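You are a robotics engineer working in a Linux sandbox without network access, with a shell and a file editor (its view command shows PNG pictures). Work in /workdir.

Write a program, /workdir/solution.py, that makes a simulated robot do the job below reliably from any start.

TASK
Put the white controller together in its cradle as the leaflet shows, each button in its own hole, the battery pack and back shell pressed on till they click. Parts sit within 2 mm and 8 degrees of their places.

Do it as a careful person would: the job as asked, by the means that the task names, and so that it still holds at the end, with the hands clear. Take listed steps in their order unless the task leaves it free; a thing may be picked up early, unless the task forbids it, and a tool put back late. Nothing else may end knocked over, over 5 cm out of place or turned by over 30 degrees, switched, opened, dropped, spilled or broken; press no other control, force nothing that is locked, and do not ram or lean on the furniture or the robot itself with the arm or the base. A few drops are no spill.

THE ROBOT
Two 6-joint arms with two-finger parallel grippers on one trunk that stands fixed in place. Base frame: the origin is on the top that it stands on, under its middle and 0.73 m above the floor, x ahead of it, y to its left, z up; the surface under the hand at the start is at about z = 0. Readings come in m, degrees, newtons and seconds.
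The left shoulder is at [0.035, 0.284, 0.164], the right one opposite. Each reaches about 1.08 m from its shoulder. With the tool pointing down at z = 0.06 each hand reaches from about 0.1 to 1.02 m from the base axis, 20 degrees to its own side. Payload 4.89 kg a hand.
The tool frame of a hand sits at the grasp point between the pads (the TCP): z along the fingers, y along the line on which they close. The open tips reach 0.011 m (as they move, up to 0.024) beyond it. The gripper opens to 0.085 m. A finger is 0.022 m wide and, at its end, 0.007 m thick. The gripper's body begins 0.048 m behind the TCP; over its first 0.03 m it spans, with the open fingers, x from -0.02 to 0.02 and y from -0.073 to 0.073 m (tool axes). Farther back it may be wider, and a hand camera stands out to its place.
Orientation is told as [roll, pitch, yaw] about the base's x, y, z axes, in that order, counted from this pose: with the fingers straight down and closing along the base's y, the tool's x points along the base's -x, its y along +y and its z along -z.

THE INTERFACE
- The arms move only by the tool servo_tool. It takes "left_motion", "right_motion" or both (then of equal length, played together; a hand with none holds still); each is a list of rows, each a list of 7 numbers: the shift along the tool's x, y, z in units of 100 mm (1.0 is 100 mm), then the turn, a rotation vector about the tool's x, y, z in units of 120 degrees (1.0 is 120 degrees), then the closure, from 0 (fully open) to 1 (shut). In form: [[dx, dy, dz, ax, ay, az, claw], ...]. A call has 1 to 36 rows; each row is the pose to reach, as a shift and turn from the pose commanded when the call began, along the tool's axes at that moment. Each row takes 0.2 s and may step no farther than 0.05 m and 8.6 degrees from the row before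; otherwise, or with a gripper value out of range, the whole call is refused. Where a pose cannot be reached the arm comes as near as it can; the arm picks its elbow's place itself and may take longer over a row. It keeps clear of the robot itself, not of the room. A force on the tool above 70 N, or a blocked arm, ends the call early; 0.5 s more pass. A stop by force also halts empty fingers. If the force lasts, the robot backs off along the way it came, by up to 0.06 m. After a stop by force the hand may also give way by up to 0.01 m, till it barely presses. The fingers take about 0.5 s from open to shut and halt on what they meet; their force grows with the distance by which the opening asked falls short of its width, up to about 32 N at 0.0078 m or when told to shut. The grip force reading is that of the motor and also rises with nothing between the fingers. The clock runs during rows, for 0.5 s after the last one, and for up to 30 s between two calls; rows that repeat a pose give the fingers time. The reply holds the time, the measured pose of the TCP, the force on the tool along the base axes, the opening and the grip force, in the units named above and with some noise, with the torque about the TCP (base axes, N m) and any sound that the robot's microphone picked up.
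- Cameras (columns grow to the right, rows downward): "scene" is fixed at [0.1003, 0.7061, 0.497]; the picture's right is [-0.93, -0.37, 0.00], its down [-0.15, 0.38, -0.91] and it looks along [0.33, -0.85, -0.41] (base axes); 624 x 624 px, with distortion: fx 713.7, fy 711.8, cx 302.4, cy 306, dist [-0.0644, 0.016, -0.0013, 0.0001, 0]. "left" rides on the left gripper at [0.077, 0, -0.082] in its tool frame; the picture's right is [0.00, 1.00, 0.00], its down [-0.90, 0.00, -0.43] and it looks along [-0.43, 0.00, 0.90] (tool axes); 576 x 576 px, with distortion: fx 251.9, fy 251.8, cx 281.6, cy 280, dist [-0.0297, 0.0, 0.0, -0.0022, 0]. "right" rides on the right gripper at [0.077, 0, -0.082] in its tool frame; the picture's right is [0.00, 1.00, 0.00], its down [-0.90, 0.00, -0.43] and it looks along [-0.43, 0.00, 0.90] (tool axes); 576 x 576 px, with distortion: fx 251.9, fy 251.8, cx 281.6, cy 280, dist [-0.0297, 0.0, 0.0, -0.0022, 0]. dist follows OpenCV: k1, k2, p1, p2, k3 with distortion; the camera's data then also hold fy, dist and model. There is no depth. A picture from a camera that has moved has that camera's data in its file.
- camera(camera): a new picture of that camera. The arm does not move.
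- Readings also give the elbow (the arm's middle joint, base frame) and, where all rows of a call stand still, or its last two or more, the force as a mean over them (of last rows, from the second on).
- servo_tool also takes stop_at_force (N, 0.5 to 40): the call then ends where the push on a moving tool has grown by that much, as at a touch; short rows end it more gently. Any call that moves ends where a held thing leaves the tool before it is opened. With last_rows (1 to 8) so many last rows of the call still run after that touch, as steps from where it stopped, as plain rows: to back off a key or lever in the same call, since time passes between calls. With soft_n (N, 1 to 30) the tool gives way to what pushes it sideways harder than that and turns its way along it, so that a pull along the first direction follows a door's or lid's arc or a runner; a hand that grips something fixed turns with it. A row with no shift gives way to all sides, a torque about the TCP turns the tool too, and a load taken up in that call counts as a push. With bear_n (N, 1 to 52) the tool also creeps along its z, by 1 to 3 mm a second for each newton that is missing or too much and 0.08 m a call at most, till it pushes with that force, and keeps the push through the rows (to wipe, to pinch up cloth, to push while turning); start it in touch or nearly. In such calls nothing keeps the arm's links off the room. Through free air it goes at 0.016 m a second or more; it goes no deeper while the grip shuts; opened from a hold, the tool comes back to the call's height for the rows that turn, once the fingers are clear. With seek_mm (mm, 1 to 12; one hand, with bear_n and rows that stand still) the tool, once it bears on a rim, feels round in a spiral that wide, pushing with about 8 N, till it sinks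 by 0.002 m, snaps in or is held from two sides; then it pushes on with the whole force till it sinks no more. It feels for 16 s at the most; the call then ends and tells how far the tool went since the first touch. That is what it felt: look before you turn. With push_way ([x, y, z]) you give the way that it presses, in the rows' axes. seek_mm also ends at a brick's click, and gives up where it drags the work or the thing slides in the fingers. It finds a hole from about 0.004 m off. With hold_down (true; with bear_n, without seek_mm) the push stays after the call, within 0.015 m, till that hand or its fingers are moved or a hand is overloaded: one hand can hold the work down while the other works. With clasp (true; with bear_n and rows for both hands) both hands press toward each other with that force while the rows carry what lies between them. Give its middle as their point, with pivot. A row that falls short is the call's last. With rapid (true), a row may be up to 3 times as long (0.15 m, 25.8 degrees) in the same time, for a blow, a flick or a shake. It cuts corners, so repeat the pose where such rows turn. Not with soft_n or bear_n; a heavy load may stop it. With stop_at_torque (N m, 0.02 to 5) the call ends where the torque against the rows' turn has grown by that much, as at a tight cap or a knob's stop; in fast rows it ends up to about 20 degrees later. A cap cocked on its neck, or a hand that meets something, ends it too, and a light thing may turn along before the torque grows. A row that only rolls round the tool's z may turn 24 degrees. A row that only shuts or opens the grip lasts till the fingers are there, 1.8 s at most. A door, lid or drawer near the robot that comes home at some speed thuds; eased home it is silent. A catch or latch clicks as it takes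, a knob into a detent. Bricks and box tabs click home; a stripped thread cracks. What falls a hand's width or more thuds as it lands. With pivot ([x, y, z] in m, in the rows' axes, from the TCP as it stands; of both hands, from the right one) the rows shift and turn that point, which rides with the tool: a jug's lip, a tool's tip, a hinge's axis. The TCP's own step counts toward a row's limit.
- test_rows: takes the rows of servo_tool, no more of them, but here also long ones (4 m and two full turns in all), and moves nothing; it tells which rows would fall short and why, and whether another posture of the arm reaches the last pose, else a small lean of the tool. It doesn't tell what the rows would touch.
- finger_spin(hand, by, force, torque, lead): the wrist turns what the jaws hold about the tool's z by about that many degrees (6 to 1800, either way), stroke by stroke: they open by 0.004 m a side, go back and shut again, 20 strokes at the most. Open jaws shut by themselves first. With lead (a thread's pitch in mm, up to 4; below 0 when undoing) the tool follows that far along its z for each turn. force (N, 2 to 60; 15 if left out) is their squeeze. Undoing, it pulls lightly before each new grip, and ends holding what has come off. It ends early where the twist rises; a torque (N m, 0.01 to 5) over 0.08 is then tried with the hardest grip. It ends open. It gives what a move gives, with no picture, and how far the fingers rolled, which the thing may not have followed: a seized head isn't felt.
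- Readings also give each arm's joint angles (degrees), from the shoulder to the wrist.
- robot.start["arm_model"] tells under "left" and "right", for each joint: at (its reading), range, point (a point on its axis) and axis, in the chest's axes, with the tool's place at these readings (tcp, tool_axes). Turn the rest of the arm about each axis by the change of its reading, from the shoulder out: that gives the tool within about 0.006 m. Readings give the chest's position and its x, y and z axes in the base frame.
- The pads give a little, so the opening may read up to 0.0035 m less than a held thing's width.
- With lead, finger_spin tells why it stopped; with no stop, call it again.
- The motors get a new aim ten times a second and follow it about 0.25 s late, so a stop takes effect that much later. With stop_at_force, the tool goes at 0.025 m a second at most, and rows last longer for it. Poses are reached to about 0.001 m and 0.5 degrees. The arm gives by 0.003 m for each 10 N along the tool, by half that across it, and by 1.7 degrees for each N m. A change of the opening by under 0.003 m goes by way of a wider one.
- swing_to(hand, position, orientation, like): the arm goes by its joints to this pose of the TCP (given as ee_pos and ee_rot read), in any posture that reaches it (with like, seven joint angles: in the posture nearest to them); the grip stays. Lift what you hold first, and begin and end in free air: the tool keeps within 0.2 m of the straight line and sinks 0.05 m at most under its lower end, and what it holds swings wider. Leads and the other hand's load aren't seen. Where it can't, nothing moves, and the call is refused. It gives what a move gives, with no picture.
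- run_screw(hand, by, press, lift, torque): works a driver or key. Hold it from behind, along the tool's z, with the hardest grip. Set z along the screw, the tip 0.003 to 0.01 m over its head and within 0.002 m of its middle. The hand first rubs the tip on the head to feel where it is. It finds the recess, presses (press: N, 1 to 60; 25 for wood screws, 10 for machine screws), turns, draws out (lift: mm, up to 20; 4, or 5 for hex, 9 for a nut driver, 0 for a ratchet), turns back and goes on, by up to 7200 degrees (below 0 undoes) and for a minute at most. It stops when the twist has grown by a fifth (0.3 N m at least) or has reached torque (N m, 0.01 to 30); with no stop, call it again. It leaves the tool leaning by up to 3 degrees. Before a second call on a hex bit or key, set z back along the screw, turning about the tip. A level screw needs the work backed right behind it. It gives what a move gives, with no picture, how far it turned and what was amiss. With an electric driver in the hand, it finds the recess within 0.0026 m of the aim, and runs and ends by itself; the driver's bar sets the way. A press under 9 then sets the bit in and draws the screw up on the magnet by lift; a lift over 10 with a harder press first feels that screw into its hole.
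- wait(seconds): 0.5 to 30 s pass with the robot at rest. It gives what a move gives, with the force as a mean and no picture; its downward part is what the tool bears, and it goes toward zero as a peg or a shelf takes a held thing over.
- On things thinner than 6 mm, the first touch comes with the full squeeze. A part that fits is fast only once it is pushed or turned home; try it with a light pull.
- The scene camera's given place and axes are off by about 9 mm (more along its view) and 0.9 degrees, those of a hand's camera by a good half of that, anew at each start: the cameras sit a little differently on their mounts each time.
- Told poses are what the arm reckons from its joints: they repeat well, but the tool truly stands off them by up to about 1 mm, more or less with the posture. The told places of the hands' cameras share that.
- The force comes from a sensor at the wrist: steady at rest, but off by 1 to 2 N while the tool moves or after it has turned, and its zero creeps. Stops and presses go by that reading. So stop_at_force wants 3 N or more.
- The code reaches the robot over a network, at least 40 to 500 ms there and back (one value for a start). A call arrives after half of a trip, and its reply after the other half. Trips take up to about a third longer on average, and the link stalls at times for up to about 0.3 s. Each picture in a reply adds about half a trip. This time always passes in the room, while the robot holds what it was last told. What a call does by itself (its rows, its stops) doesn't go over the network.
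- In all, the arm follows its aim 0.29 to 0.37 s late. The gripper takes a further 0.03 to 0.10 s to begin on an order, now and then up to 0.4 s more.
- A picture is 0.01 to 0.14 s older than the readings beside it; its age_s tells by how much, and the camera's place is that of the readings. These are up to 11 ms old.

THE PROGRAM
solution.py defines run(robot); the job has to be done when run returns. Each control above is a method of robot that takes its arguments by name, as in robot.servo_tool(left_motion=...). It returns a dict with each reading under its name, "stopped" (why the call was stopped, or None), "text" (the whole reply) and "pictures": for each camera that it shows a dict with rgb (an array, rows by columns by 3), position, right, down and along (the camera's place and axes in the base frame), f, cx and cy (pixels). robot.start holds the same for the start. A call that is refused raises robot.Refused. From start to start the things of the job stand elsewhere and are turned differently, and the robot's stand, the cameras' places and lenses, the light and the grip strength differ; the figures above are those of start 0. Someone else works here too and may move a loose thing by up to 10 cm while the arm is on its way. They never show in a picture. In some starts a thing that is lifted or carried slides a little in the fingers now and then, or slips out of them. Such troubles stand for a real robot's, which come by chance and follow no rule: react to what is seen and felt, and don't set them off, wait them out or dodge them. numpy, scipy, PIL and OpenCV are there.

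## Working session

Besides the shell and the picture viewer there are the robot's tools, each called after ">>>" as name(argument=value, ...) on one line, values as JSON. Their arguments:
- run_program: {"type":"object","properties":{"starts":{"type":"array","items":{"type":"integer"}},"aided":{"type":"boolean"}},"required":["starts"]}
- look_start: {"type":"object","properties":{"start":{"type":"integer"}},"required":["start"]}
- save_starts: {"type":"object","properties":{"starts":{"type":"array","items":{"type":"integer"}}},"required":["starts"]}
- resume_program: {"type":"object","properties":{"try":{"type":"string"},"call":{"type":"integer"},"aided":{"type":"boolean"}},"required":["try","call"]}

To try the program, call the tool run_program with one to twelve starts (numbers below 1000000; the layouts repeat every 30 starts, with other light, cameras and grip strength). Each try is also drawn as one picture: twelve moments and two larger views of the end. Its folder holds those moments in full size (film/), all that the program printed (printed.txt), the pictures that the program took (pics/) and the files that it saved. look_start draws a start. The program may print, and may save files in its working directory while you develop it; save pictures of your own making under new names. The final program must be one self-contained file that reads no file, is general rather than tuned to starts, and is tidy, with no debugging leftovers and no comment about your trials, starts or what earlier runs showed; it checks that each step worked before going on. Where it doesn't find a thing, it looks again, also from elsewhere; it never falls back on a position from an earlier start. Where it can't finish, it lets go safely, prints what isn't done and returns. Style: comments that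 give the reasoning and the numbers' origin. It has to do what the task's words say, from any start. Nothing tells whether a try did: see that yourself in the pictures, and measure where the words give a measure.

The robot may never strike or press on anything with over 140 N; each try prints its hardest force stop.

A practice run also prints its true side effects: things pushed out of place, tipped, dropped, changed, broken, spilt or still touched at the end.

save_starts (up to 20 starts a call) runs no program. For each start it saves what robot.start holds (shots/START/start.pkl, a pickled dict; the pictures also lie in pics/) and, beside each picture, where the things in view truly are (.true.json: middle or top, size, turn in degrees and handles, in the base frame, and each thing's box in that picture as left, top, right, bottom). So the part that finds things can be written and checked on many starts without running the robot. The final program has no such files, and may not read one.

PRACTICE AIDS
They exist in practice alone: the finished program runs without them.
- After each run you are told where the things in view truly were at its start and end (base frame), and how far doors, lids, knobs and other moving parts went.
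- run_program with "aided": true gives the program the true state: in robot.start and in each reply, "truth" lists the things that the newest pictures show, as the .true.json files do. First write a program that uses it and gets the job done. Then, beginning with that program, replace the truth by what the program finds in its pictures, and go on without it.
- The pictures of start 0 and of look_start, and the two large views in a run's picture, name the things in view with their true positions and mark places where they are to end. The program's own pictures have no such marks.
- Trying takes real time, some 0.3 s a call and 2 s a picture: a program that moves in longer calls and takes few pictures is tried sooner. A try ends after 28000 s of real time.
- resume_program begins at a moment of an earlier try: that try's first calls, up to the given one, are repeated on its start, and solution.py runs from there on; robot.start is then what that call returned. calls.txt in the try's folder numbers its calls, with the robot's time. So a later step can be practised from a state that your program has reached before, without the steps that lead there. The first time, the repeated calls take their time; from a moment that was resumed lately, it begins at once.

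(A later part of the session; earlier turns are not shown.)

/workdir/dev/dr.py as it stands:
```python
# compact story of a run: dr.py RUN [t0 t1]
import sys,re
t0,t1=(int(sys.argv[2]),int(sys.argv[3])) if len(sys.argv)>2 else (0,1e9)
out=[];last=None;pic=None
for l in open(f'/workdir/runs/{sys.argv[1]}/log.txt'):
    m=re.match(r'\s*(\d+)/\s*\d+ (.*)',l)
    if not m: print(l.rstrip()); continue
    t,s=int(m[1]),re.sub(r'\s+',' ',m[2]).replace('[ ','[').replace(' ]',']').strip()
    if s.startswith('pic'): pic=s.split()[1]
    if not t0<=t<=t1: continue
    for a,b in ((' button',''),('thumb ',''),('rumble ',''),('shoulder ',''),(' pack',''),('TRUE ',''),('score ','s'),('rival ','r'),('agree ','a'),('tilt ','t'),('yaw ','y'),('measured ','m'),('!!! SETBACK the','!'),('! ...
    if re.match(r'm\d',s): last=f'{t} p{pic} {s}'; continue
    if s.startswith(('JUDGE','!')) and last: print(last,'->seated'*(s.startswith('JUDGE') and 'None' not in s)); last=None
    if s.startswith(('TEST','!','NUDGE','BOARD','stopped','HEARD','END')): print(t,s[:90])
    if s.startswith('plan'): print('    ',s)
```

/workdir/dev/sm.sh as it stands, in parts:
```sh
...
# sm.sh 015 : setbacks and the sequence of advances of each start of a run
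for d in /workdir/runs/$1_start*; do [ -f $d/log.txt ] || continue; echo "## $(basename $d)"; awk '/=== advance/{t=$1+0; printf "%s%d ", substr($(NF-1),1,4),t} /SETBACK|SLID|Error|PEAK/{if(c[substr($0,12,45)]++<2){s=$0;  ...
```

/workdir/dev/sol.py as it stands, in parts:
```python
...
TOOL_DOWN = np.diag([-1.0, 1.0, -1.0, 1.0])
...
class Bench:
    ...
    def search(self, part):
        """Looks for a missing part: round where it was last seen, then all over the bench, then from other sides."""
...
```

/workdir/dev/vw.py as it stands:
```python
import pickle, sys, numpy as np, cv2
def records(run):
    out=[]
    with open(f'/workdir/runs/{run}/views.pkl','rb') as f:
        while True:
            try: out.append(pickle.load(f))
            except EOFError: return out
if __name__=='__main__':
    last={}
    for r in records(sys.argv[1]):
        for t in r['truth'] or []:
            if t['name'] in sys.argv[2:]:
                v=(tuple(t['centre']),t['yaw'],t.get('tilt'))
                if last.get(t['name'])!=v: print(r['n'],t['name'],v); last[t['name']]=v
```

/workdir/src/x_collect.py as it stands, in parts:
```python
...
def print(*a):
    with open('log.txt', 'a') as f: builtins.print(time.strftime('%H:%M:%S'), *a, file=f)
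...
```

```bash
cd /workdir; awk '$1+0>=335 && $1+0<=575' runs/019_start39/log.txt | grep -E "gauged|pic|lower|===" | cut -c1-100 | awk '/ pic /{n=$(NF-1); next} {print n, $0}' | sed -E 's/\/ *[0-9]+ / /; s/ +/ /g' | head -50; sed -n '/^def solve_edges/,/^def gauge/p' src/m4_view.py
```

```text
54 336 gauged right 0.94 [ 0.29 -1.14 -0.25]
54 336 gauged left 0.99 [ 0.19 -0.94 0.41]
54 340 lower [ 0.42 0.06 0.11 -0.13 0.06 0.01] [-0.9 -0.2 0.2]
54 344 lower [ 0.4 0.4 0.61 0.1 0. -0. ] [0.6 0.1 1.3]
56 349 gauged right 0.96 [ 0.1 -1.34 0.1 ]
56 349 gauged left 0.99 [-0.12 -0.97 0.32]
56 349 === advance thumb stick
59 368 lower [-0.05 -0.2 0.07 0.1 0.02 -0.01] [ 1. 0.4 -0.1]
61 381 gauged left 0.96 [-0. -1.17 -0.06]
61 381 gauged right 0.86 [ 0.2 -1.11 0.32]
61 386 lower [-0.32 -0.52 -0.46 0.12 0.02 -0.4 ] [ 0. -0.1 0.3]
61 390 lower [-0. 0.4 1.24 0.03 -0.1 -0. ] [-1.2 1. 3.5]
61 392 lower [ 0. -0.1 1.24 -0.1 -0.03 0. ] [-0.6 1.2 4.8]
63 397 gauged left 0.96 [-0.31 -1.05 -0.2 ]
63 397 gauged right 0.90 [ 0.12 -0.96 0.38]
63 397 === advance cross pad
66 426 lower [ 0.98 -0.01 0.43 0.03 0.2 -0.2 ] [-0.3 -0.3 0.5]
68 438 gauged right 0.95 [ 0.2 -1.44 -0.22]
68 438 gauged left 0.95 [ 0.35 -1.14 0.02]
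68 443 lower [ 0.17 0.49 0.32 -0.03 -0.21 -0.13] [-0.1 -0.6 0.5]
68 445 lower [-0. -0.4 7.82 0. 0. 0. ] [-0.3 0. 0.6]
68 447 lower [-0.1 -0.2 7.62 0. 0. 0. ] [-0.5 -0.4 0.5]
70 459 gauged right 0.95 [-0.24 -1.21 -0.07]
70 459 gauged left 0.97 [-0. -1.11 0.51]
70 463 lower [-0. 0.69 0.65 0.05 -0.02 -0.16] [-0.1 -0.4 0.4]
70 467 lower [0.5 0.7 7.35 0. 0. 0. ] [-0.9 0.6 0.5]
70 469 lower [-0.1 0.1 7.15 0. 0. 0. ] [-0.2 0.1 1.1]
72 481 gauged right 0.95 [-0.29 -1.14 0.02]
72 481 gauged left 0.94 [ 0.15 -1.21 0.05]
72 486 lower [-0.52 -0.63 -0.04 -0.03 0.28 -0.04] [ 0.5 -0.2 0.2]
72 489 lower [0.1 0.6 8.26 0. 0. 0. ] [-0.5 1. 0.6]
72 491 lower [-0.1 0.1 8.06 -0.04 0.09 -0. ] [0.2 0.7 1.1]
74 503 lower [ 0.39 -0.13 0.35 -0.14 0.16 0.01] [ 0.7 -0.1 0.5]
75 514 gauged right 0.98 [-0.23 -1.46 -0.06]
75 514 === review: rim -0.1 to 0.3
76 516 gauged right 0.95 [-0.42 -1.03 -0.06]
76 516 === advance cross pad
81 551 lower [ 0.15 0.18 0.03 -0.36 -0.2 -0.16] [ 0. -0.3 0.5]
83 560 gauged right 0.90 [-0.27 -1.44 -0.06]
83 560 gauged left 0.95 [-0.5 -1.31 0.68]
83 564 lower [ 0.25 -0.14 -0.17 0.1 0.18 -0.13] [-0.1 -0.2 0.6]
83 567 lower [ 0.1 0.5 0.83 -0. 0.14 -0. ] [-0.5 -0.9 2. ]
85 572 gauged right 0.79 [ 0.04 -1.67 0.23]
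85 572 gauged left 0.82 [-0.35 -2. 0.53]
86 574 gauged right 0.95 [-0.17 -1.78 0.08]
86 574 === review: rim -0.2 to 0.1
def solve_edges(moves, offsets, weights, scale, stiffness, pull):
    """The shift and turn that lay edge points on the edges found, with stray ones discounted.

    A spring of the given stiffness draws the answer towards `pull`. Also gives the
    information matrix of the edges alone.
    """
    step = np.zeros(6)
    for loose in (2.5, 1.5, 1.0):
        w = weights / (1 + ((offsets - moves @ step) / (scale * loose)) ** 2) ** 2
        information = moves.T @ (moves * w[:, None])
        step = np.linalg.solve(information + stiffness, moves.T @ (w * offsets) + stiffness @ pull)
    return step, information


# ---------------------------------------------------- the front shell as a gauge

def shell_edges():
    """Points on the shell's crisp edges, the edges' directions, and the side on which each is white."""
    rows = []

    def straight(a, b, z, white):
        n = max(2, round(norm(b - a) / 2.5))
        for share in (np.arange(n) + 0.8) / (n + 0.6):
            rows.append(((*(a + share * (b - a)), z), (*unit(b - a), 0), (*white, 0)))

    def circle(at, radius, z):
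        for angle in np.arange(0, 2 * np.pi, 2.0 / radius):
            out = np.array([np.cos(angle), np.sin(angle)])
            rows.append(((*(at + radius * out), z), (-out[1], out[0], 0), (*out, 0)))

    for a, b in wall_runs():
        inner = inward(a, b)
        straight(a, b, RIM, inner)
        straight(a, b, 30.0, inner)
        straight(a + WALL * inner, b + WALL * inner, RIM, -inner)
    for hole in BUTTON_HOLES.values():
        circle(hole, 5.1, 35.9)
    for hole in STICK_HOLES:
        circle(hole, 9.4, 34.3)
    quarter = np.array([12 - 4.4j, 12 + 4.4j, 4.4 + 4.4j])
    cross = np.concatenate([quarter * 1j ** k for k in range(4)])
    cross = np.c_[cross.real, cross.imag] + CROSS_HOLE
    for a, b in zip(cross, np.roll(cross, -1, 0)):
        straight(a, b, 35.1, -inward(a, b))
    return np.array(rows).transpose(1, 0, 2)


SHELL_EDGES = shell_edges()


def slide_onto(view, at, along, white, slack):
    """Moves the camera by the shift, of up to so many mm, that suits the edges best."""
    slope = np.dstack(np.gradient(cv2.GaussianBlur(view.rgb.mean(2), (0, 0), 1.3))[::-1])
    _, normals = view.normals(at, along, white)
    shifts = np.array(list(product(np.arange(-slack, slack + 1, 2.0), repeat=3)))
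    rises = (sample(slope, view.project(at[:, None] - shifts)) * normals[:, None]).sum(-1)
    view.pose = shift(*shifts[np.tanh(rises / 6).sum(0).argmax()]) @ view.pose


def gauge(view, slack, screens=()):
```

```bash
cd /workdir; grep -H "above its seat" runs/01[5-9]*/log.txt | cut -c6-100; cd dev; python - <<'EOF'
from st import *
R=records('019_start39')
for r in R[60:84:2]:
    T=r['told']; print(r['side'],T[:3,3].round(1),Rotation.from_matrix((T@TOOL_DOWN)[:3,:3]).as_euler('xyz',degrees=True).round(1))
EOF
```

```text
016_start10/log.txt: 786/1121 !!! SETBACK the circuit board stopped 6.9 mm above its seat
016_start13/log.txt: 446/ 652 !!! SETBACK the cross pad stopped 7.7 mm above its seat
017_start9/log.txt:1358/1779 !!! SETBACK the orange button stopped 10.8 mm above its seat
017_start9/log.txt:1426/1851 !!! SETBACK the orange button stopped 11.6 mm above its seat
017_start9/log.txt:1443/1872 !!! SETBACK the orange button stopped 10.8 mm above its seat
017_start9/log.txt:1459/1894 !!! SETBACK the orange button stopped 9.6 mm above its seat
017_start9/log.txt:1459/1894 !!! GIVEN UP the orange button stopped 9.6 mm above its seat
017_start9/log.txt:1994/2473 !!! SETBACK the cross pad stopped 7.7 mm above its seat
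019_start36/log.txt: 366/ 524 !!! SETBACK the cross pad stopped 7.9 mm above its seat
019_start39/log.txt: 447/ 582 !!! SETBACK the cross pad stopped 7.6 mm above its seat
019_start39/log.txt: 469/ 608 !!! SETBACK the cross pad stopped 7.1 mm above its seat
019_start39/log.txt: 491/ 634 !!! SETBACK the cross pad stopped 8.0 mm above its seat
left [318.6 -95.  103.1] [ 0.1  0.  15.1]
left [318.2 -94.6  93.3] [ 0.1  0.4 14.6]
left [460.3  76.9  71.3] [  0.2 -35.8  30.4]
right [460.3  76.7  79.1] [-0.1  0.2 -9.3]
left [ 405.  -123.4  116. ] [   0.3  -36.3 -150.1]
left [ 419.4 -115.4   82.8] [ 0.5 45.1 30.3]
left [ 406.1 -124.1  115. ] [  -0.1  -35.6 -149.9]
left [ 364.5 -242.2  114.9] [   0.   -36.2 -150. ]
right [404.8 -30.3  83.4] [-0.1 29.8 45. ]
right [ 247.8 -309.2   76.2] [   0.1  -36.1 -150.1]
right [ 296.1 -284.    74.3] [ 0.1  0.  45.3]
right [ 341.3 -160.5   93.1] [ 0.2  0.1 45.5]
```

```bash
cd /workdir; cat runs/01[5-9]*/log.txt | python3 -c "
import sys,re,numpy as np,collections
D=collections.defaultdict(list)
for l in sys.stdin:
    m=re.search(r'check score ([\d.]+) doubt ([\d.]+) agree [\d.]+ (\w+ \w+) \[(.*?)\] tilt (\d+) yaw (-?\d+)',l)
    if m and float(m[1])>0.7 and int(m[5])<4:
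        p=np.array(m[4].split(),float); D[m[3],p[1]>10].append([*p,float(m[6])])
for k,v in sorted(D.items()): v=np.array(v); print(k,len(v),np.median(v,0).round(2),(1.48*np.median(abs(v-np.median(v,0)),0)).round(2))
"; cd dev; python dr.py 019_start48 260 840 | cut -c1-120; python dr.py 019_start60 315 530 | cut -c1-120;  python dr.py 019_start60 610 740 | cut -c1-120
```

```text
('back shell', np.False_) 20 [-1.330e+01 -5.000e-02  5.895e+01 -9.000e+01] [0.37 0.44 0.37 0.  ]
('battery pack', np.False_) 20 [ -0.4   0.1  52.6 -90. ] [0.15 0.3  0.15 0.  ]
('circuit board', np.False_) 52 [  5.5   0.   51.3 -90. ] [0.15 0.3  0.15 0.  ]
('cross pad', np.False_) 122 [ 11.  -46.1  35.8 -90. ] [0.3  0.3  0.15 0.  ]
('orange button', np.True_) 197 [ 24.   45.9  35.9 -90. ] [0.3  0.15 0.15 1.48]
('pink button', np.True_) 190 [ -2.1  46.   35.9 -90. ] [0.3  0.3  0.15 0.  ]
('purple button', np.True_) 170 [ 11.   32.8  35.9 -90. ] [0.15 0.3  0.15 1.48]
('rumble motor', np.False_) 124 [-47.  -56.   41.5 -90. ] [0.15 0.44 0.15 0.  ]
('rumble motor', np.True_) 130 [-47.   56.   41.5 -90. ] [0.3  0.15 0.15 0.  ]
('shoulder key', np.False_) 92 [ 44.6 -48.   39.  -90. ] [0.3  0.15 0.15 0.  ]
('shoulder key', np.True_) 129 [ 44.7  48.   39.  -90. ] [0.3  0.15 0.15 0.  ]
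('teal button', np.True_) 198 [ 10.9  59.   35.9 -90. ] [0.3  0.15 0.15 1.48]
('thumb stick', np.False_) 170 [-12. -20.  31. -90.] [0.15 0.52 0.15 0.  ]
('thumb stick', np.True_) 170 [-11.9  19.9  31.  -90. ] [0.3  0.3  0.15 0.  ]
281 p40 m2 s0.56 r0.35 a1.00 orange [-38.5 100.8 22.5] t0 y-91 err [2.1 -1.1 -0.5] t0 y66.0 
     plan left w 12 costs 1.4 4.9 1.1 open 24 19 lean 0 0 seat 0
373 p56 m2 s0.92 r0.48 a0.92 orange [24.4 46. 35.9] t1 y-90 err [0. 0.1 -0.1] t0 y-5.0 ->seated
386 p58 m2 s1.01 r0.31 a0.89 stick [86.6 259.1 28.4] t0 y-94 err [0.2 0.2 0.5] t0 y-81.0 
     plan left w 11 costs 0.6 0.5 0.3 open 23 23 lean 0 0 seat 1
435 p65 m2 s0.83 r0.25 a0.61 stick [-129.4 91.1 11.3] t77 y89 err [-0.2 0.2 0.4] t77 y1.0 
     plan left w 11 costs 4.3 5.2 1.1 open 23 23 lean 32 45 seat None
468 stopped left stopped in row 13 (left hand): the force on the tool changed by as much as wa
491 p70 m2 s1.01 r0.28 a0.98 stick [5.3 255.8 28.2] t0 y-87 err [0.1 0.2 0.3] t0 y2.0 
     plan left w 11 costs 1.1 1.1 0.3 open 23 18 lean 0 0 seat 0
565 p79 m4 s0.70 r0.68 a0.88 cross pad [-3.9 329.7 14.1] t64 y15 err [0.5 -0.2 0.2] t65 y143.0 
     plan left w 12 costs 6.6 4.9 1.1 open 24 24 lean 26 45 seat None
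641 p86 m2 s0.93 r0.82 a0.91 cross pad [21.9 251.6 23.3] t0 y-61 err [-0.2 -0.4 0.3] t0 y121.0 
     plan left w 12 costs 1.2 0.7 0.3 open 24 24 lean 0 0 seat 0
697 p95 m2 s1.05 r0.96 a1.00 key [132.2 -267.2 21.] t0 y-150 err [-0. -0.4 1.1] t0 y-148.0 
     plan right w 9 costs 0.8 1.4 0.3 open 21 21 lean 0 0 seat 1
751 p102 m2 s0.97 r0.81 a1.00 key [-129.7 -133.6 5.1] t90 y88 err [-0.1 0.6 1.2] t90 y90.0 
     plan right w 35 costs 4.6 4.8 0.6 open 47 47 lean 45 45 seat None
798 p107 m2 s1.02 r0.90 a1.00 key [23. -256.6 21.] t0 y90 err [0.5 -0.3 1.1] t0 y92.0 
     plan right w 9 costs 2.8 4.8 1.9 open 21 13 lean 0 0 seat 0
324 p56 m2 s0.67 r0.22 a0.61 stick [-131.6 208.1 11.2] t77 y90 err [-0.4 0.4 -0.7] t77 y-103.0 
     plan left w 11 costs 4.3 5.1 1.1 open 23 23 lean 32 45 seat None
336 stopped left stopped in row 15 (left hand): the force on the tool changed by as much as wa
338 ! fingers shut to 18 mm, not on the stick's 11
352 p61 m2 s0.68 r0.20 a0.64 stick [-131.1 204.7 11.4] t77 y94 err [0.2 -0. -0.5] t77 y-99.0 
     plan left w 11 costs 6.0 4.7 1.1 open 23 23 lean 32 45 seat None
406 p68 m2 s0.91 r0.35 a1.00 stick [33.5 247.4 28.8] t0 y-85 err [-0.1 -0.6 -0.1] t0 y-136.0 
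     plan left w 11 costs 1.6 2.4 0.3 open 23 18 lean 0 0 seat 0
462 p75 m2 s0.40 r0.38 a0.00 cross pad [-151.7 109.2 8.7] t0 y-29 err [-2.8 67.6 -1.2] t0 y103.0 
462 ! cross pad is not where it was seen
486 p80 m2 s0.84 r0.78 a1.00 cross pad [-149.2 41.6 9.] t0 y13 err [-0.3 -0. -0.9] t0 y103.0 
     plan right w 12 costs 0.6 1.0 0.3 open 24 24 lean 0 0 seat 0
624 p103 m2 s0.72 r0.27 a1.00 motor [6.1 304. 23.2] t0 y-71 err [-0.4 0. -0.7] t0 y109.0 
     plan left w 18 costs 2.7 6.7 2.4 open 30 22 lean 0 0 seat 0
704 p114 m2 s0.66 r0.22 a0.69 motor [19.2 252.2 23.2] t0 y-90 err [-0.4 0.1 -0.7] t0 y90.0 
     plan left w 27 costs 5.7 3.6 4.9 open 39 39 lean 0 0 seat 0
```

```bash
cd /workdir; ls; wc -l src/*; cat dev/build.sh; ls runs 2>/dev/null | tail
```

```text
cases
dev
pics
runs
shots
solution.py
src
start0
v
   175 src/m0_head.py
   135 src/m1_shapes.py
   316 src/m2_kin.py
   193 src/m3_move.py
   289 src/m4_view.py
   180 src/m5_kinds.py
   265 src/m6_fit.py
   291 src/m7_bench.py
   191 src/m8_plan.py
   239 src/m9_job.py
    61 src/x_collect.py
    27 src/x_probe.py
    81 src/x_trace.py
  2443 total
#!/bin/bash
# build.sh        -> dev/sol.py (no traces)   build.sh dev -> solution.py with traces   build.sh final -> solution.py clean
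cd /workdir/src; cat m[0-9]*.py | grep -vE '^\s*trace(_[a-z]+)?\(' > /workdir/dev/sol.py
cat m[0-9]*.py x_trace.py > /workdir/dev/solt.py
[ "$1" = dev ] && cp /workdir/dev/solt.py /workdir/solution.py
[ "$1" = final ] && cp /workdir/dev/sol.py /workdir/solution.py
exit 0
018_start38
018_start41
018_start47
019_start36
019_start39
019_start44
019_start48
019_start60
019_start61
019_start68
```

```bash
cd /workdir/src; cat m0_head.py m1_shapes.py
```

```text
"""Puts the white controller together in its cradle, in the order of the leaflet.

1. The front shell is found, and both hand cameras are calibrated on it. Its frame
   is the work frame: x towards the shoulder keys, y to the left, z = 0 on the table.
2. The loose parts are spotted by colour. Just before it is fetched, each is
   measured by fitting its shape to close pictures.
3. A grip is chosen that fits both where the part lies and where it has to go. A
   part that lies the wrong way up is first stood on a free place of the work board.
4. Over its seat the held part is measured against the shell by both cameras, so
   that neither a slide in the fingers nor the arm's own error matters. It is
   lowered under a force stop, let go, pressed if it has to click, and looked at.

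Lengths are in mm, angles in degrees, forces in N; a pose is a 4 x 4 matrix.
"""
from contextlib import suppress
from dataclasses import dataclass, replace
from functools import cached_property, lru_cache
from heapq import merge
from itertools import islice, product

import cv2
import numpy as np
from numpy.linalg import inv, norm
from scipy.optimize import least_squares
from scipy.spatial import ConvexHull
from scipy.spatial.transform import Rotation


class Setback(Exception):
    """A step did not work; the message tells what was seen or felt."""


# ---------------------------------------------------------------------- geometry

def shift(x=0.0, y=0.0, z=0.0):
    T = np.eye(4)
    T[:3, 3] = x, y, z
    return T


def turn(axis, angle):
    T = np.eye(4)
    T[:3, :3] = Rotation.from_euler(axis, angle, degrees=True).as_matrix()
    return T


def twist(step, about=(0.0, 0.0, 0.0)):
    """The motion for a shift (step[:3]) and a rotation vector about a point."""
    T = np.eye(4)
    T[:3, :3] = cv2.Rodrigues(np.radians(step[3:]))[0]
    T[:3, 3] = about - T[:3, :3] @ about + step[:3]
    return T


def difference(A, B):
    """Shift and rotation vector that lead from pose B to pose A."""
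    rotation = Rotation.from_matrix(A[:3, :3] @ B[:3, :3].T)
    return np.r_[A[:3, 3] - B[:3, 3], rotation.as_rotvec(degrees=True)]


def angle_between(A, B):
    """The angle between the orientations of poses, or of stacks of poses."""
    trace = (A[..., :3, :3] * B[..., :3, :3]).sum((-1, -2))
    return arccos((trace - 1) / 2)


def arccos(c):
    return np.degrees(np.arccos(np.clip(c, -1, 1)))


def unit(v):
    return v / np.maximum(norm(v, axis=-1, keepdims=True), 1e-9)


def placed(T, points):
    """Points (n x 3) carried by a pose, or by each of a stack of poses."""
    return points @ T[..., :3, :3].swapaxes(-1, -2) + T[..., None, :3, 3]


def point_of(T, point):
    return T[..., :3, :3] @ np.asarray(point, float) + T[..., :3, 3]


def flattened(T, height):
    """The shift and turn in the table's plane that move a point at this height as T does."""
    return shift(*point_of(T, (0, 0, height))[:2]) @ turn("z", np.degrees(np.arctan2(T[1, 0], T[0, 0])))


def line(A, B, step, angle=8.0):
    """Poses from A (left out) to B, at most `step` and `angle` apart."""
    d = difference(B, A)
    n = max(1, int(np.ceil(max(norm(d[:3]) / step, norm(d[3:]) / angle))))
    return np.array([twist(d * k / n, A[:3, 3]) @ A for k in range(1, n + 1)])


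def box(xs, ys, zs):
    return np.array(list(product(xs, ys, zs)), float)


def prism(outline, zs):
    return np.array([(x, y, z) for x, y in outline for z in zs], float)


def lathe(*profile, at=(0.0, 0.0), sides=28):
    """A turned piece from its (height, radius) pairs."""
    a = np.arange(sides) * 2 * np.pi / sides
    mean = 1 + (np.pi / sides) ** 2 / 3  # gives the polygon the circle's mean radius
    return np.vstack([np.c_[at[0] + mean * r * np.cos(a), at[1] + mean * r * np.sin(a), 0 * a + z]
                      for z, r in profile])


def both_sides(*pieces):
    return [piece * (1, side, 1) for piece in pieces for side in (1, -1)]


class Solid:
    """A union of convex pieces, each given by its corners."""

    def __init__(self, *pieces):
        self.pieces = pieces
        self.hulls = [ConvexHull(piece) for piece in pieces]
        self.faces = [np.unique(hull.equations.round(5), axis=0) for hull in self.hulls]
        self.planes = np.vstack(self.faces)
        self.first = np.cumsum([0] + [len(f) for f in self.faces[:-1]])
        self.corners = np.vstack(pieces)
        self.splits = np.cumsum([len(piece) for piece in pieces[:-1]], dtype=int)
        self.middle = (self.corners.min(0) + self.corners.max(0)) / 2
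        self.radius = norm(self.corners - self.middle, axis=1).max()

    def distance(self, points):
        """How far points are outside (below 0: inside); never too much."""
        height = points @ self.planes[:, :3].T + self.planes[:, 3]
        return np.maximum.reduceat(height, self.first, axis=-1).min(-1)

    def hides(self, eye, points, grow):
        """Whether the solid, grown by so much, cuts the sight line to each point."""
        a = points @ self.planes[:, :3].T + self.planes[:, 3] - grow
        b = eye @ self.planes[:, :3].T + self.planes[:, 3] - grow
        t = a / np.where(a == b, -1e-9, a - b)
        enter = np.maximum.reduceat(np.where(a > b, t, 0), self.first, axis=1)
        leave = np.minimum.reduceat(np.where(a > b, 1, t), self.first, axis=1)
        return (np.maximum(enter, 0) < np.minimum(leave, 1)).any(1)

    def skin(self, spacing):
        """Points that cover the surface."""
        points = [self.corners]
        for piece, hull in zip(self.pieces, self.hulls):
            for triangle in piece[hull.simplices]:
                n = int(np.ceil(1.5 * norm(triangle - np.roll(triangle, 1, 0), axis=1).max() / spacing))
                i, j = np.triu_indices(n + 1)
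                points.append(np.c_[i, j - i, n - j] @ triangle / n)
        points = np.vstack(points)
        keep = np.unique((points / spacing).round(), axis=0, return_index=True)[1]
        return points[keep]

    @cached_property
    def edges(self):
        """Samples of the outer edges: places, directions and both faces' normals."""
        spacing = np.clip(self.radius / 20, 1.0, 3.0)
        rows = []
        for piece, hull in zip(self.pieces, self.hulls):
            for face, k in product(range(len(hull.simplices)), range(3)):
                other = hull.neighbors[face, k]
                n1, n2 = hull.equations[[face, other], :3]
                if other > face and n1 @ n2 < 0.9999:
                    a, b = piece[np.delete(hull.simplices[face], k)]
                    n = max(1, round(norm(b - a) / spacing))
                    rows += [(a + (b - a) * (i + 0.5) / n, unit(b - a), n1, n2) for i in range(n)]
        at, along, n1, n2 = np.array(rows).transpose(1, 0, 2)
        # Where two pieces join, one of an edge's faces is buried: that is no edge.
        free = np.ones(len(at), bool)
        for n, m in ((n1, n2), (n2, n1)):
            onto_face = unit(n * (n * m).sum(1, keepdims=True) - m)
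            free &= self.distance(at + 0.1 * n + 0.05 * onto_face) > 0
        return at[free], along[free], n1[free], n2[free]


# ------------------------------------------------------------------------ shapes
# Sizes of the kit, measured in calibrated close pictures. A part's own frame has
# its origin underneath it, and its axes are the work frame's when it is seated.

BOARD_TOP = 14.0
FLOOR = 32.5  # inside the front shell
RIM = 46.3
WALL = 2.1
HALF_OUTLINE = [(45.1, 70), (35.1, 78.1), (-57, 78.1), (-68.1, 70.1), (-72.1, 56),
                (-68.1, 42), (-59, 34.9), (-37, 31.9), (-29.1, 25.9)]
OUTLINE = np.array(HALF_OUTLINE + [(x, -y) for x, y in HALF_OUTLINE[::-1]])
KEY_GAP = (33, 63)  # the far wall is open between these distances from the middle
# Step 2 of the leaflet tells which button goes where. This order leaves the fingers the most room.
BUTTON_HOLES = {"teal": (11, 59), "pink": (-2, 46), "purple": (11, 33), "orange": (24, 46)}
STICK_HOLES = [(-12, 20), (-12, -20)]
CROSS_HOLE = (11, -46)


def chamfered(xs, ys, top, chamfer):
    """A box with a lead-in round its underside."""
    inward = np.array([chamfer, -chamfer])
    return np.vstack([box(xs, ys, (chamfer, top)), box(xs + inward, ys + inward, [0])])


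def along_x(piece, height):
    return placed(shift(z=height) @ turn("y", 90), piece)


def wall_runs():
    """Start and end of each straight run of the shell's wall, anticlockwise."""
    far, (inner, outer) = OUTLINE[0, 0], KEY_GAP
    runs = list(zip(OUTLINE[:-1], OUTLINE[1:]))
    runs += [((far, a), (far, b)) for a, b in ((-70, -outer), (-inner, inner), (outer, 70))]
    return np.array(runs)


def inward(a, b):
    return unit(np.array([a[1] - b[1], b[0] - a[0]]))


def shell_slab(zs):
    """The controller's outline, filled: the body and the two handles."""
    body = HALF_OUTLINE[:2] + [(-29.1, 78.1)]
    handle = [(-37, 78.1)] + HALF_OUTLINE[2:8]
    neck = [(-29.1, 78.1), (-37, 78.1)] + HALF_OUTLINE[7:]
    return [np.vstack(both_sides(prism(body, zs))), *both_sides(prism(handle, zs), prism(neck, zs))]


SHELL_WALLS = Solid(
    *[prism([a, b, a + WALL * inward(a, b), b + WALL * inward(a, b)], (30, RIM)) for a, b in wall_runs()],
    box((41.4, 43), (-12, 12), (FLOOR, 51.5)),  # tabs that guide the back shell
    box((-27, -25.4), (-5, 5), (FLOOR, 51.5)),
    *both_sides(box((-18, 4), (74.2, 76), (FLOOR, 51.5)),
                lathe((FLOOR, 3.5), (45, 3.5), at=(26, 16), sides=8),  # the board's posts and pins
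                lathe((45, 1.8), (52, 1.8), at=(26, 16), sides=8),
                lathe((FLOOR, 3.2), (45, 3.2), at=(-16, 60), sides=8)))
SHELL_FLOOR = Solid(*shell_slab((30, FLOOR)))
SHELL_RIBS = Solid(
    *[lathe((FLOOR, 7.2), (36, 7.2), at=hole, sides=12) for hole in BUTTON_HOLES.values()],
    *both_sides(box((37.6, 39.6), (36, 60), (FLOOR, 38.4)),  # behind a shoulder key
                box((-55, -39), (44.5, 46.5), (FLOOR, 41)),  # round a motor
                box((-55, -39), (65.5, 67.5), (FLOOR, 41)),
                box((-33, -31), (51, 61), (FLOOR, 40.5)),
                box((-63, -61), (51, 61), (FLOOR, 40.5))))

BOARD = Solid(box((-115, 165), (-320, 320), (0, BOARD_TOP)))
BOARD_TILES = Solid(*[box((x, x + 70), (y, y + 80), (BOARD_TOP - 1, BOARD_TOP))  # small, as the lens bends long edges
                      for x in range(-115, 165, 70) for y in range(-320, 320, 80)])
# What is fixed on the work board, all of it black: the cradle and the parts' holders.
HOLDERS = Solid(
    box((45.5, 53), (-20, 20), (BOARD_TOP, 37)),
    box((-37, -29.5), (-18, 18), (BOARD_TOP, 37)),
    *both_sides(box((-53, -28), (78.5, 86), (BOARD_TOP, 37)), box((-60, -36), (28, 74), (BOARD_TOP, 30))),
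    *[lathe((BOARD_TOP, 9.3), (19, 9.3), at=(-60, y), sides=12) for y in (135, 172.5, 210, 247.5)],
    *[lathe((BOARD_TOP, 12.5), (19, 12.5), at=(0, y), sides=12) for y in (140, 195)],
    *[box((63, 97), (y - 12.5, y + 12.5), (BOARD_TOP, 20)) for y in (142.5, 197.5)],
    *both_sides(box((97, 137), (36, 44), (BOARD_TOP, 23))))
# An A3 sheet that leans back on a stand; the origin is the middle of its lower edge.
LEAFLET = Solid(np.vstack([box((0, 193), (-210, 210), [0]), box([140], (-210, 210), [265])]))
SHEET = Solid(*[box((0, 3), (y, y + 35), (0, 265)) @ [[1, 0, 0], [0, 1, 0], [0.53, 0, 1]] for y in range(-210, 210, 35)])

BUTTON = Solid(lathe((0, 3.5), (1.4, 4.85), (9.5, 4.85)), lathe((9.5, 6.2), (17.6, 6.2)))
STICK = Solid(lathe((0, 7.4), (1.2, 8.5), (4, 8.5)), lathe((4, 4), (9.6, 4)),
              lathe((9.6, 4.5), (14, 9.1), (18.1, 9.1)), lathe((18.1, 12.5), (19.5, 12.5)),
              lathe((19.5, 5.5), (28.1, 5.5)))
CROSS = Solid(chamfered((-11.7, 11.7), (-4, 4), 8.4, 1.1), chamfered((-4, 4), (-11.7, 11.7), 8.4, 1.1),
              lathe((8.4, 14.9), (9.7, 14.9)), lathe((9.7, 6), (18, 6)))
KEY = Solid(chamfered((-1.2, 1.2), (-17.5, 17.5), 12.7, 0.8), chamfered((1.2, 7.7), (-14.5, 14.5), 12.7, 1.2))
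MOTOR = Solid(along_x(lathe((-9.1, 9), (9.1, 9)), 9), along_x(lathe((-13.5, 7.2), (13.5, 7.2)), 9))
CIRCUIT = Solid(box((-26, 26), (-66, 66), (0, 1.6)), box((12.5, 25.5), (-7, 7), (1.6, 11)),
                *both_sides(box((-23, -21), (17.5, 24), (1.6, 5)), box((11, 13), (17.5, 24), (1.6, 5)),  # clips
                            box((-21, -15), (23.7, 25.7), (1.6, 5)), box((5, 11), (23.7, 25.7), (1.6, 5)),
                            lathe((1.6, 2.1), (1.75, 2.1), at=(20, 16), sides=8)))  # holes, as marks
BATTERY = Solid(box((-15, 15), (-23, 23), (0, 10)), *both_sides(box((-13, 13), (16.5, 19.5), (10, 10.15))))
BACK = Solid(*shell_slab((0, 14.4)), chamfered((-21, 19), (-28, 28), 9.3, 2.5) * (1, 1, -1) + (0, 0, 23.7))


def over_shell(points):
    return SHELL_FLOOR.distance(points * (1, 1, 0) + (0, 0, FLOOR - 1)) < 0


def tip_reach(gap):
    """How far the finger tips reach beyond the TCP: they swing on a 57 mm link."""
    return np.sqrt(57.0 ** 2 - (gap / 2 - 5.9) ** 2) - 32.7


class Gripper:
    """The hand's shape in the tool frame, at one opening."""

    def __init__(self, gap):
        y, tip = gap / 2, tip_reach(gap)
        pad = np.vstack([box((-11, 11), (y, y + 7), (tip - 37.5, tip - 2)), box((-9, 9), (y, y + 7), [tip])])
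        back = box((-8, 8), (y + 7, y + 13), (tip - 40, tip - 6))
        links = np.vstack([box((-16, 16), (y, y + 31), [tip - 38]), box((-20, 20), (y, y + 34), [tip - 55]),
                           box((-20, 20), (8, 73), [-78]), box((-20, 20), [73], [-52])])
        palm = np.vstack([box((-20, 20), (-22, 22), [-48]), lathe((-72, 38), (-142, 38), sides=12)])
        camera = [box((64, 103), (-15, 15), (-128, -75)), box((30, 64), (-15, 15), (-135, -115))]
        self.fingers = Solid(*both_sides(pad, back))
        self.body = Solid(*both_sides(links), palm, *camera)
        self.in_sight = Solid(*both_sides(pad, back, links), palm)

    @cached_property
    def finger_points(self):
        return self.fingers.skin(2.5)

    @cached_property
    def body_points(self):
        return self.body.skin(11.0)


@lru_cache(maxsize=None)
def gripper(gap):
    return Gripper(gap)
```

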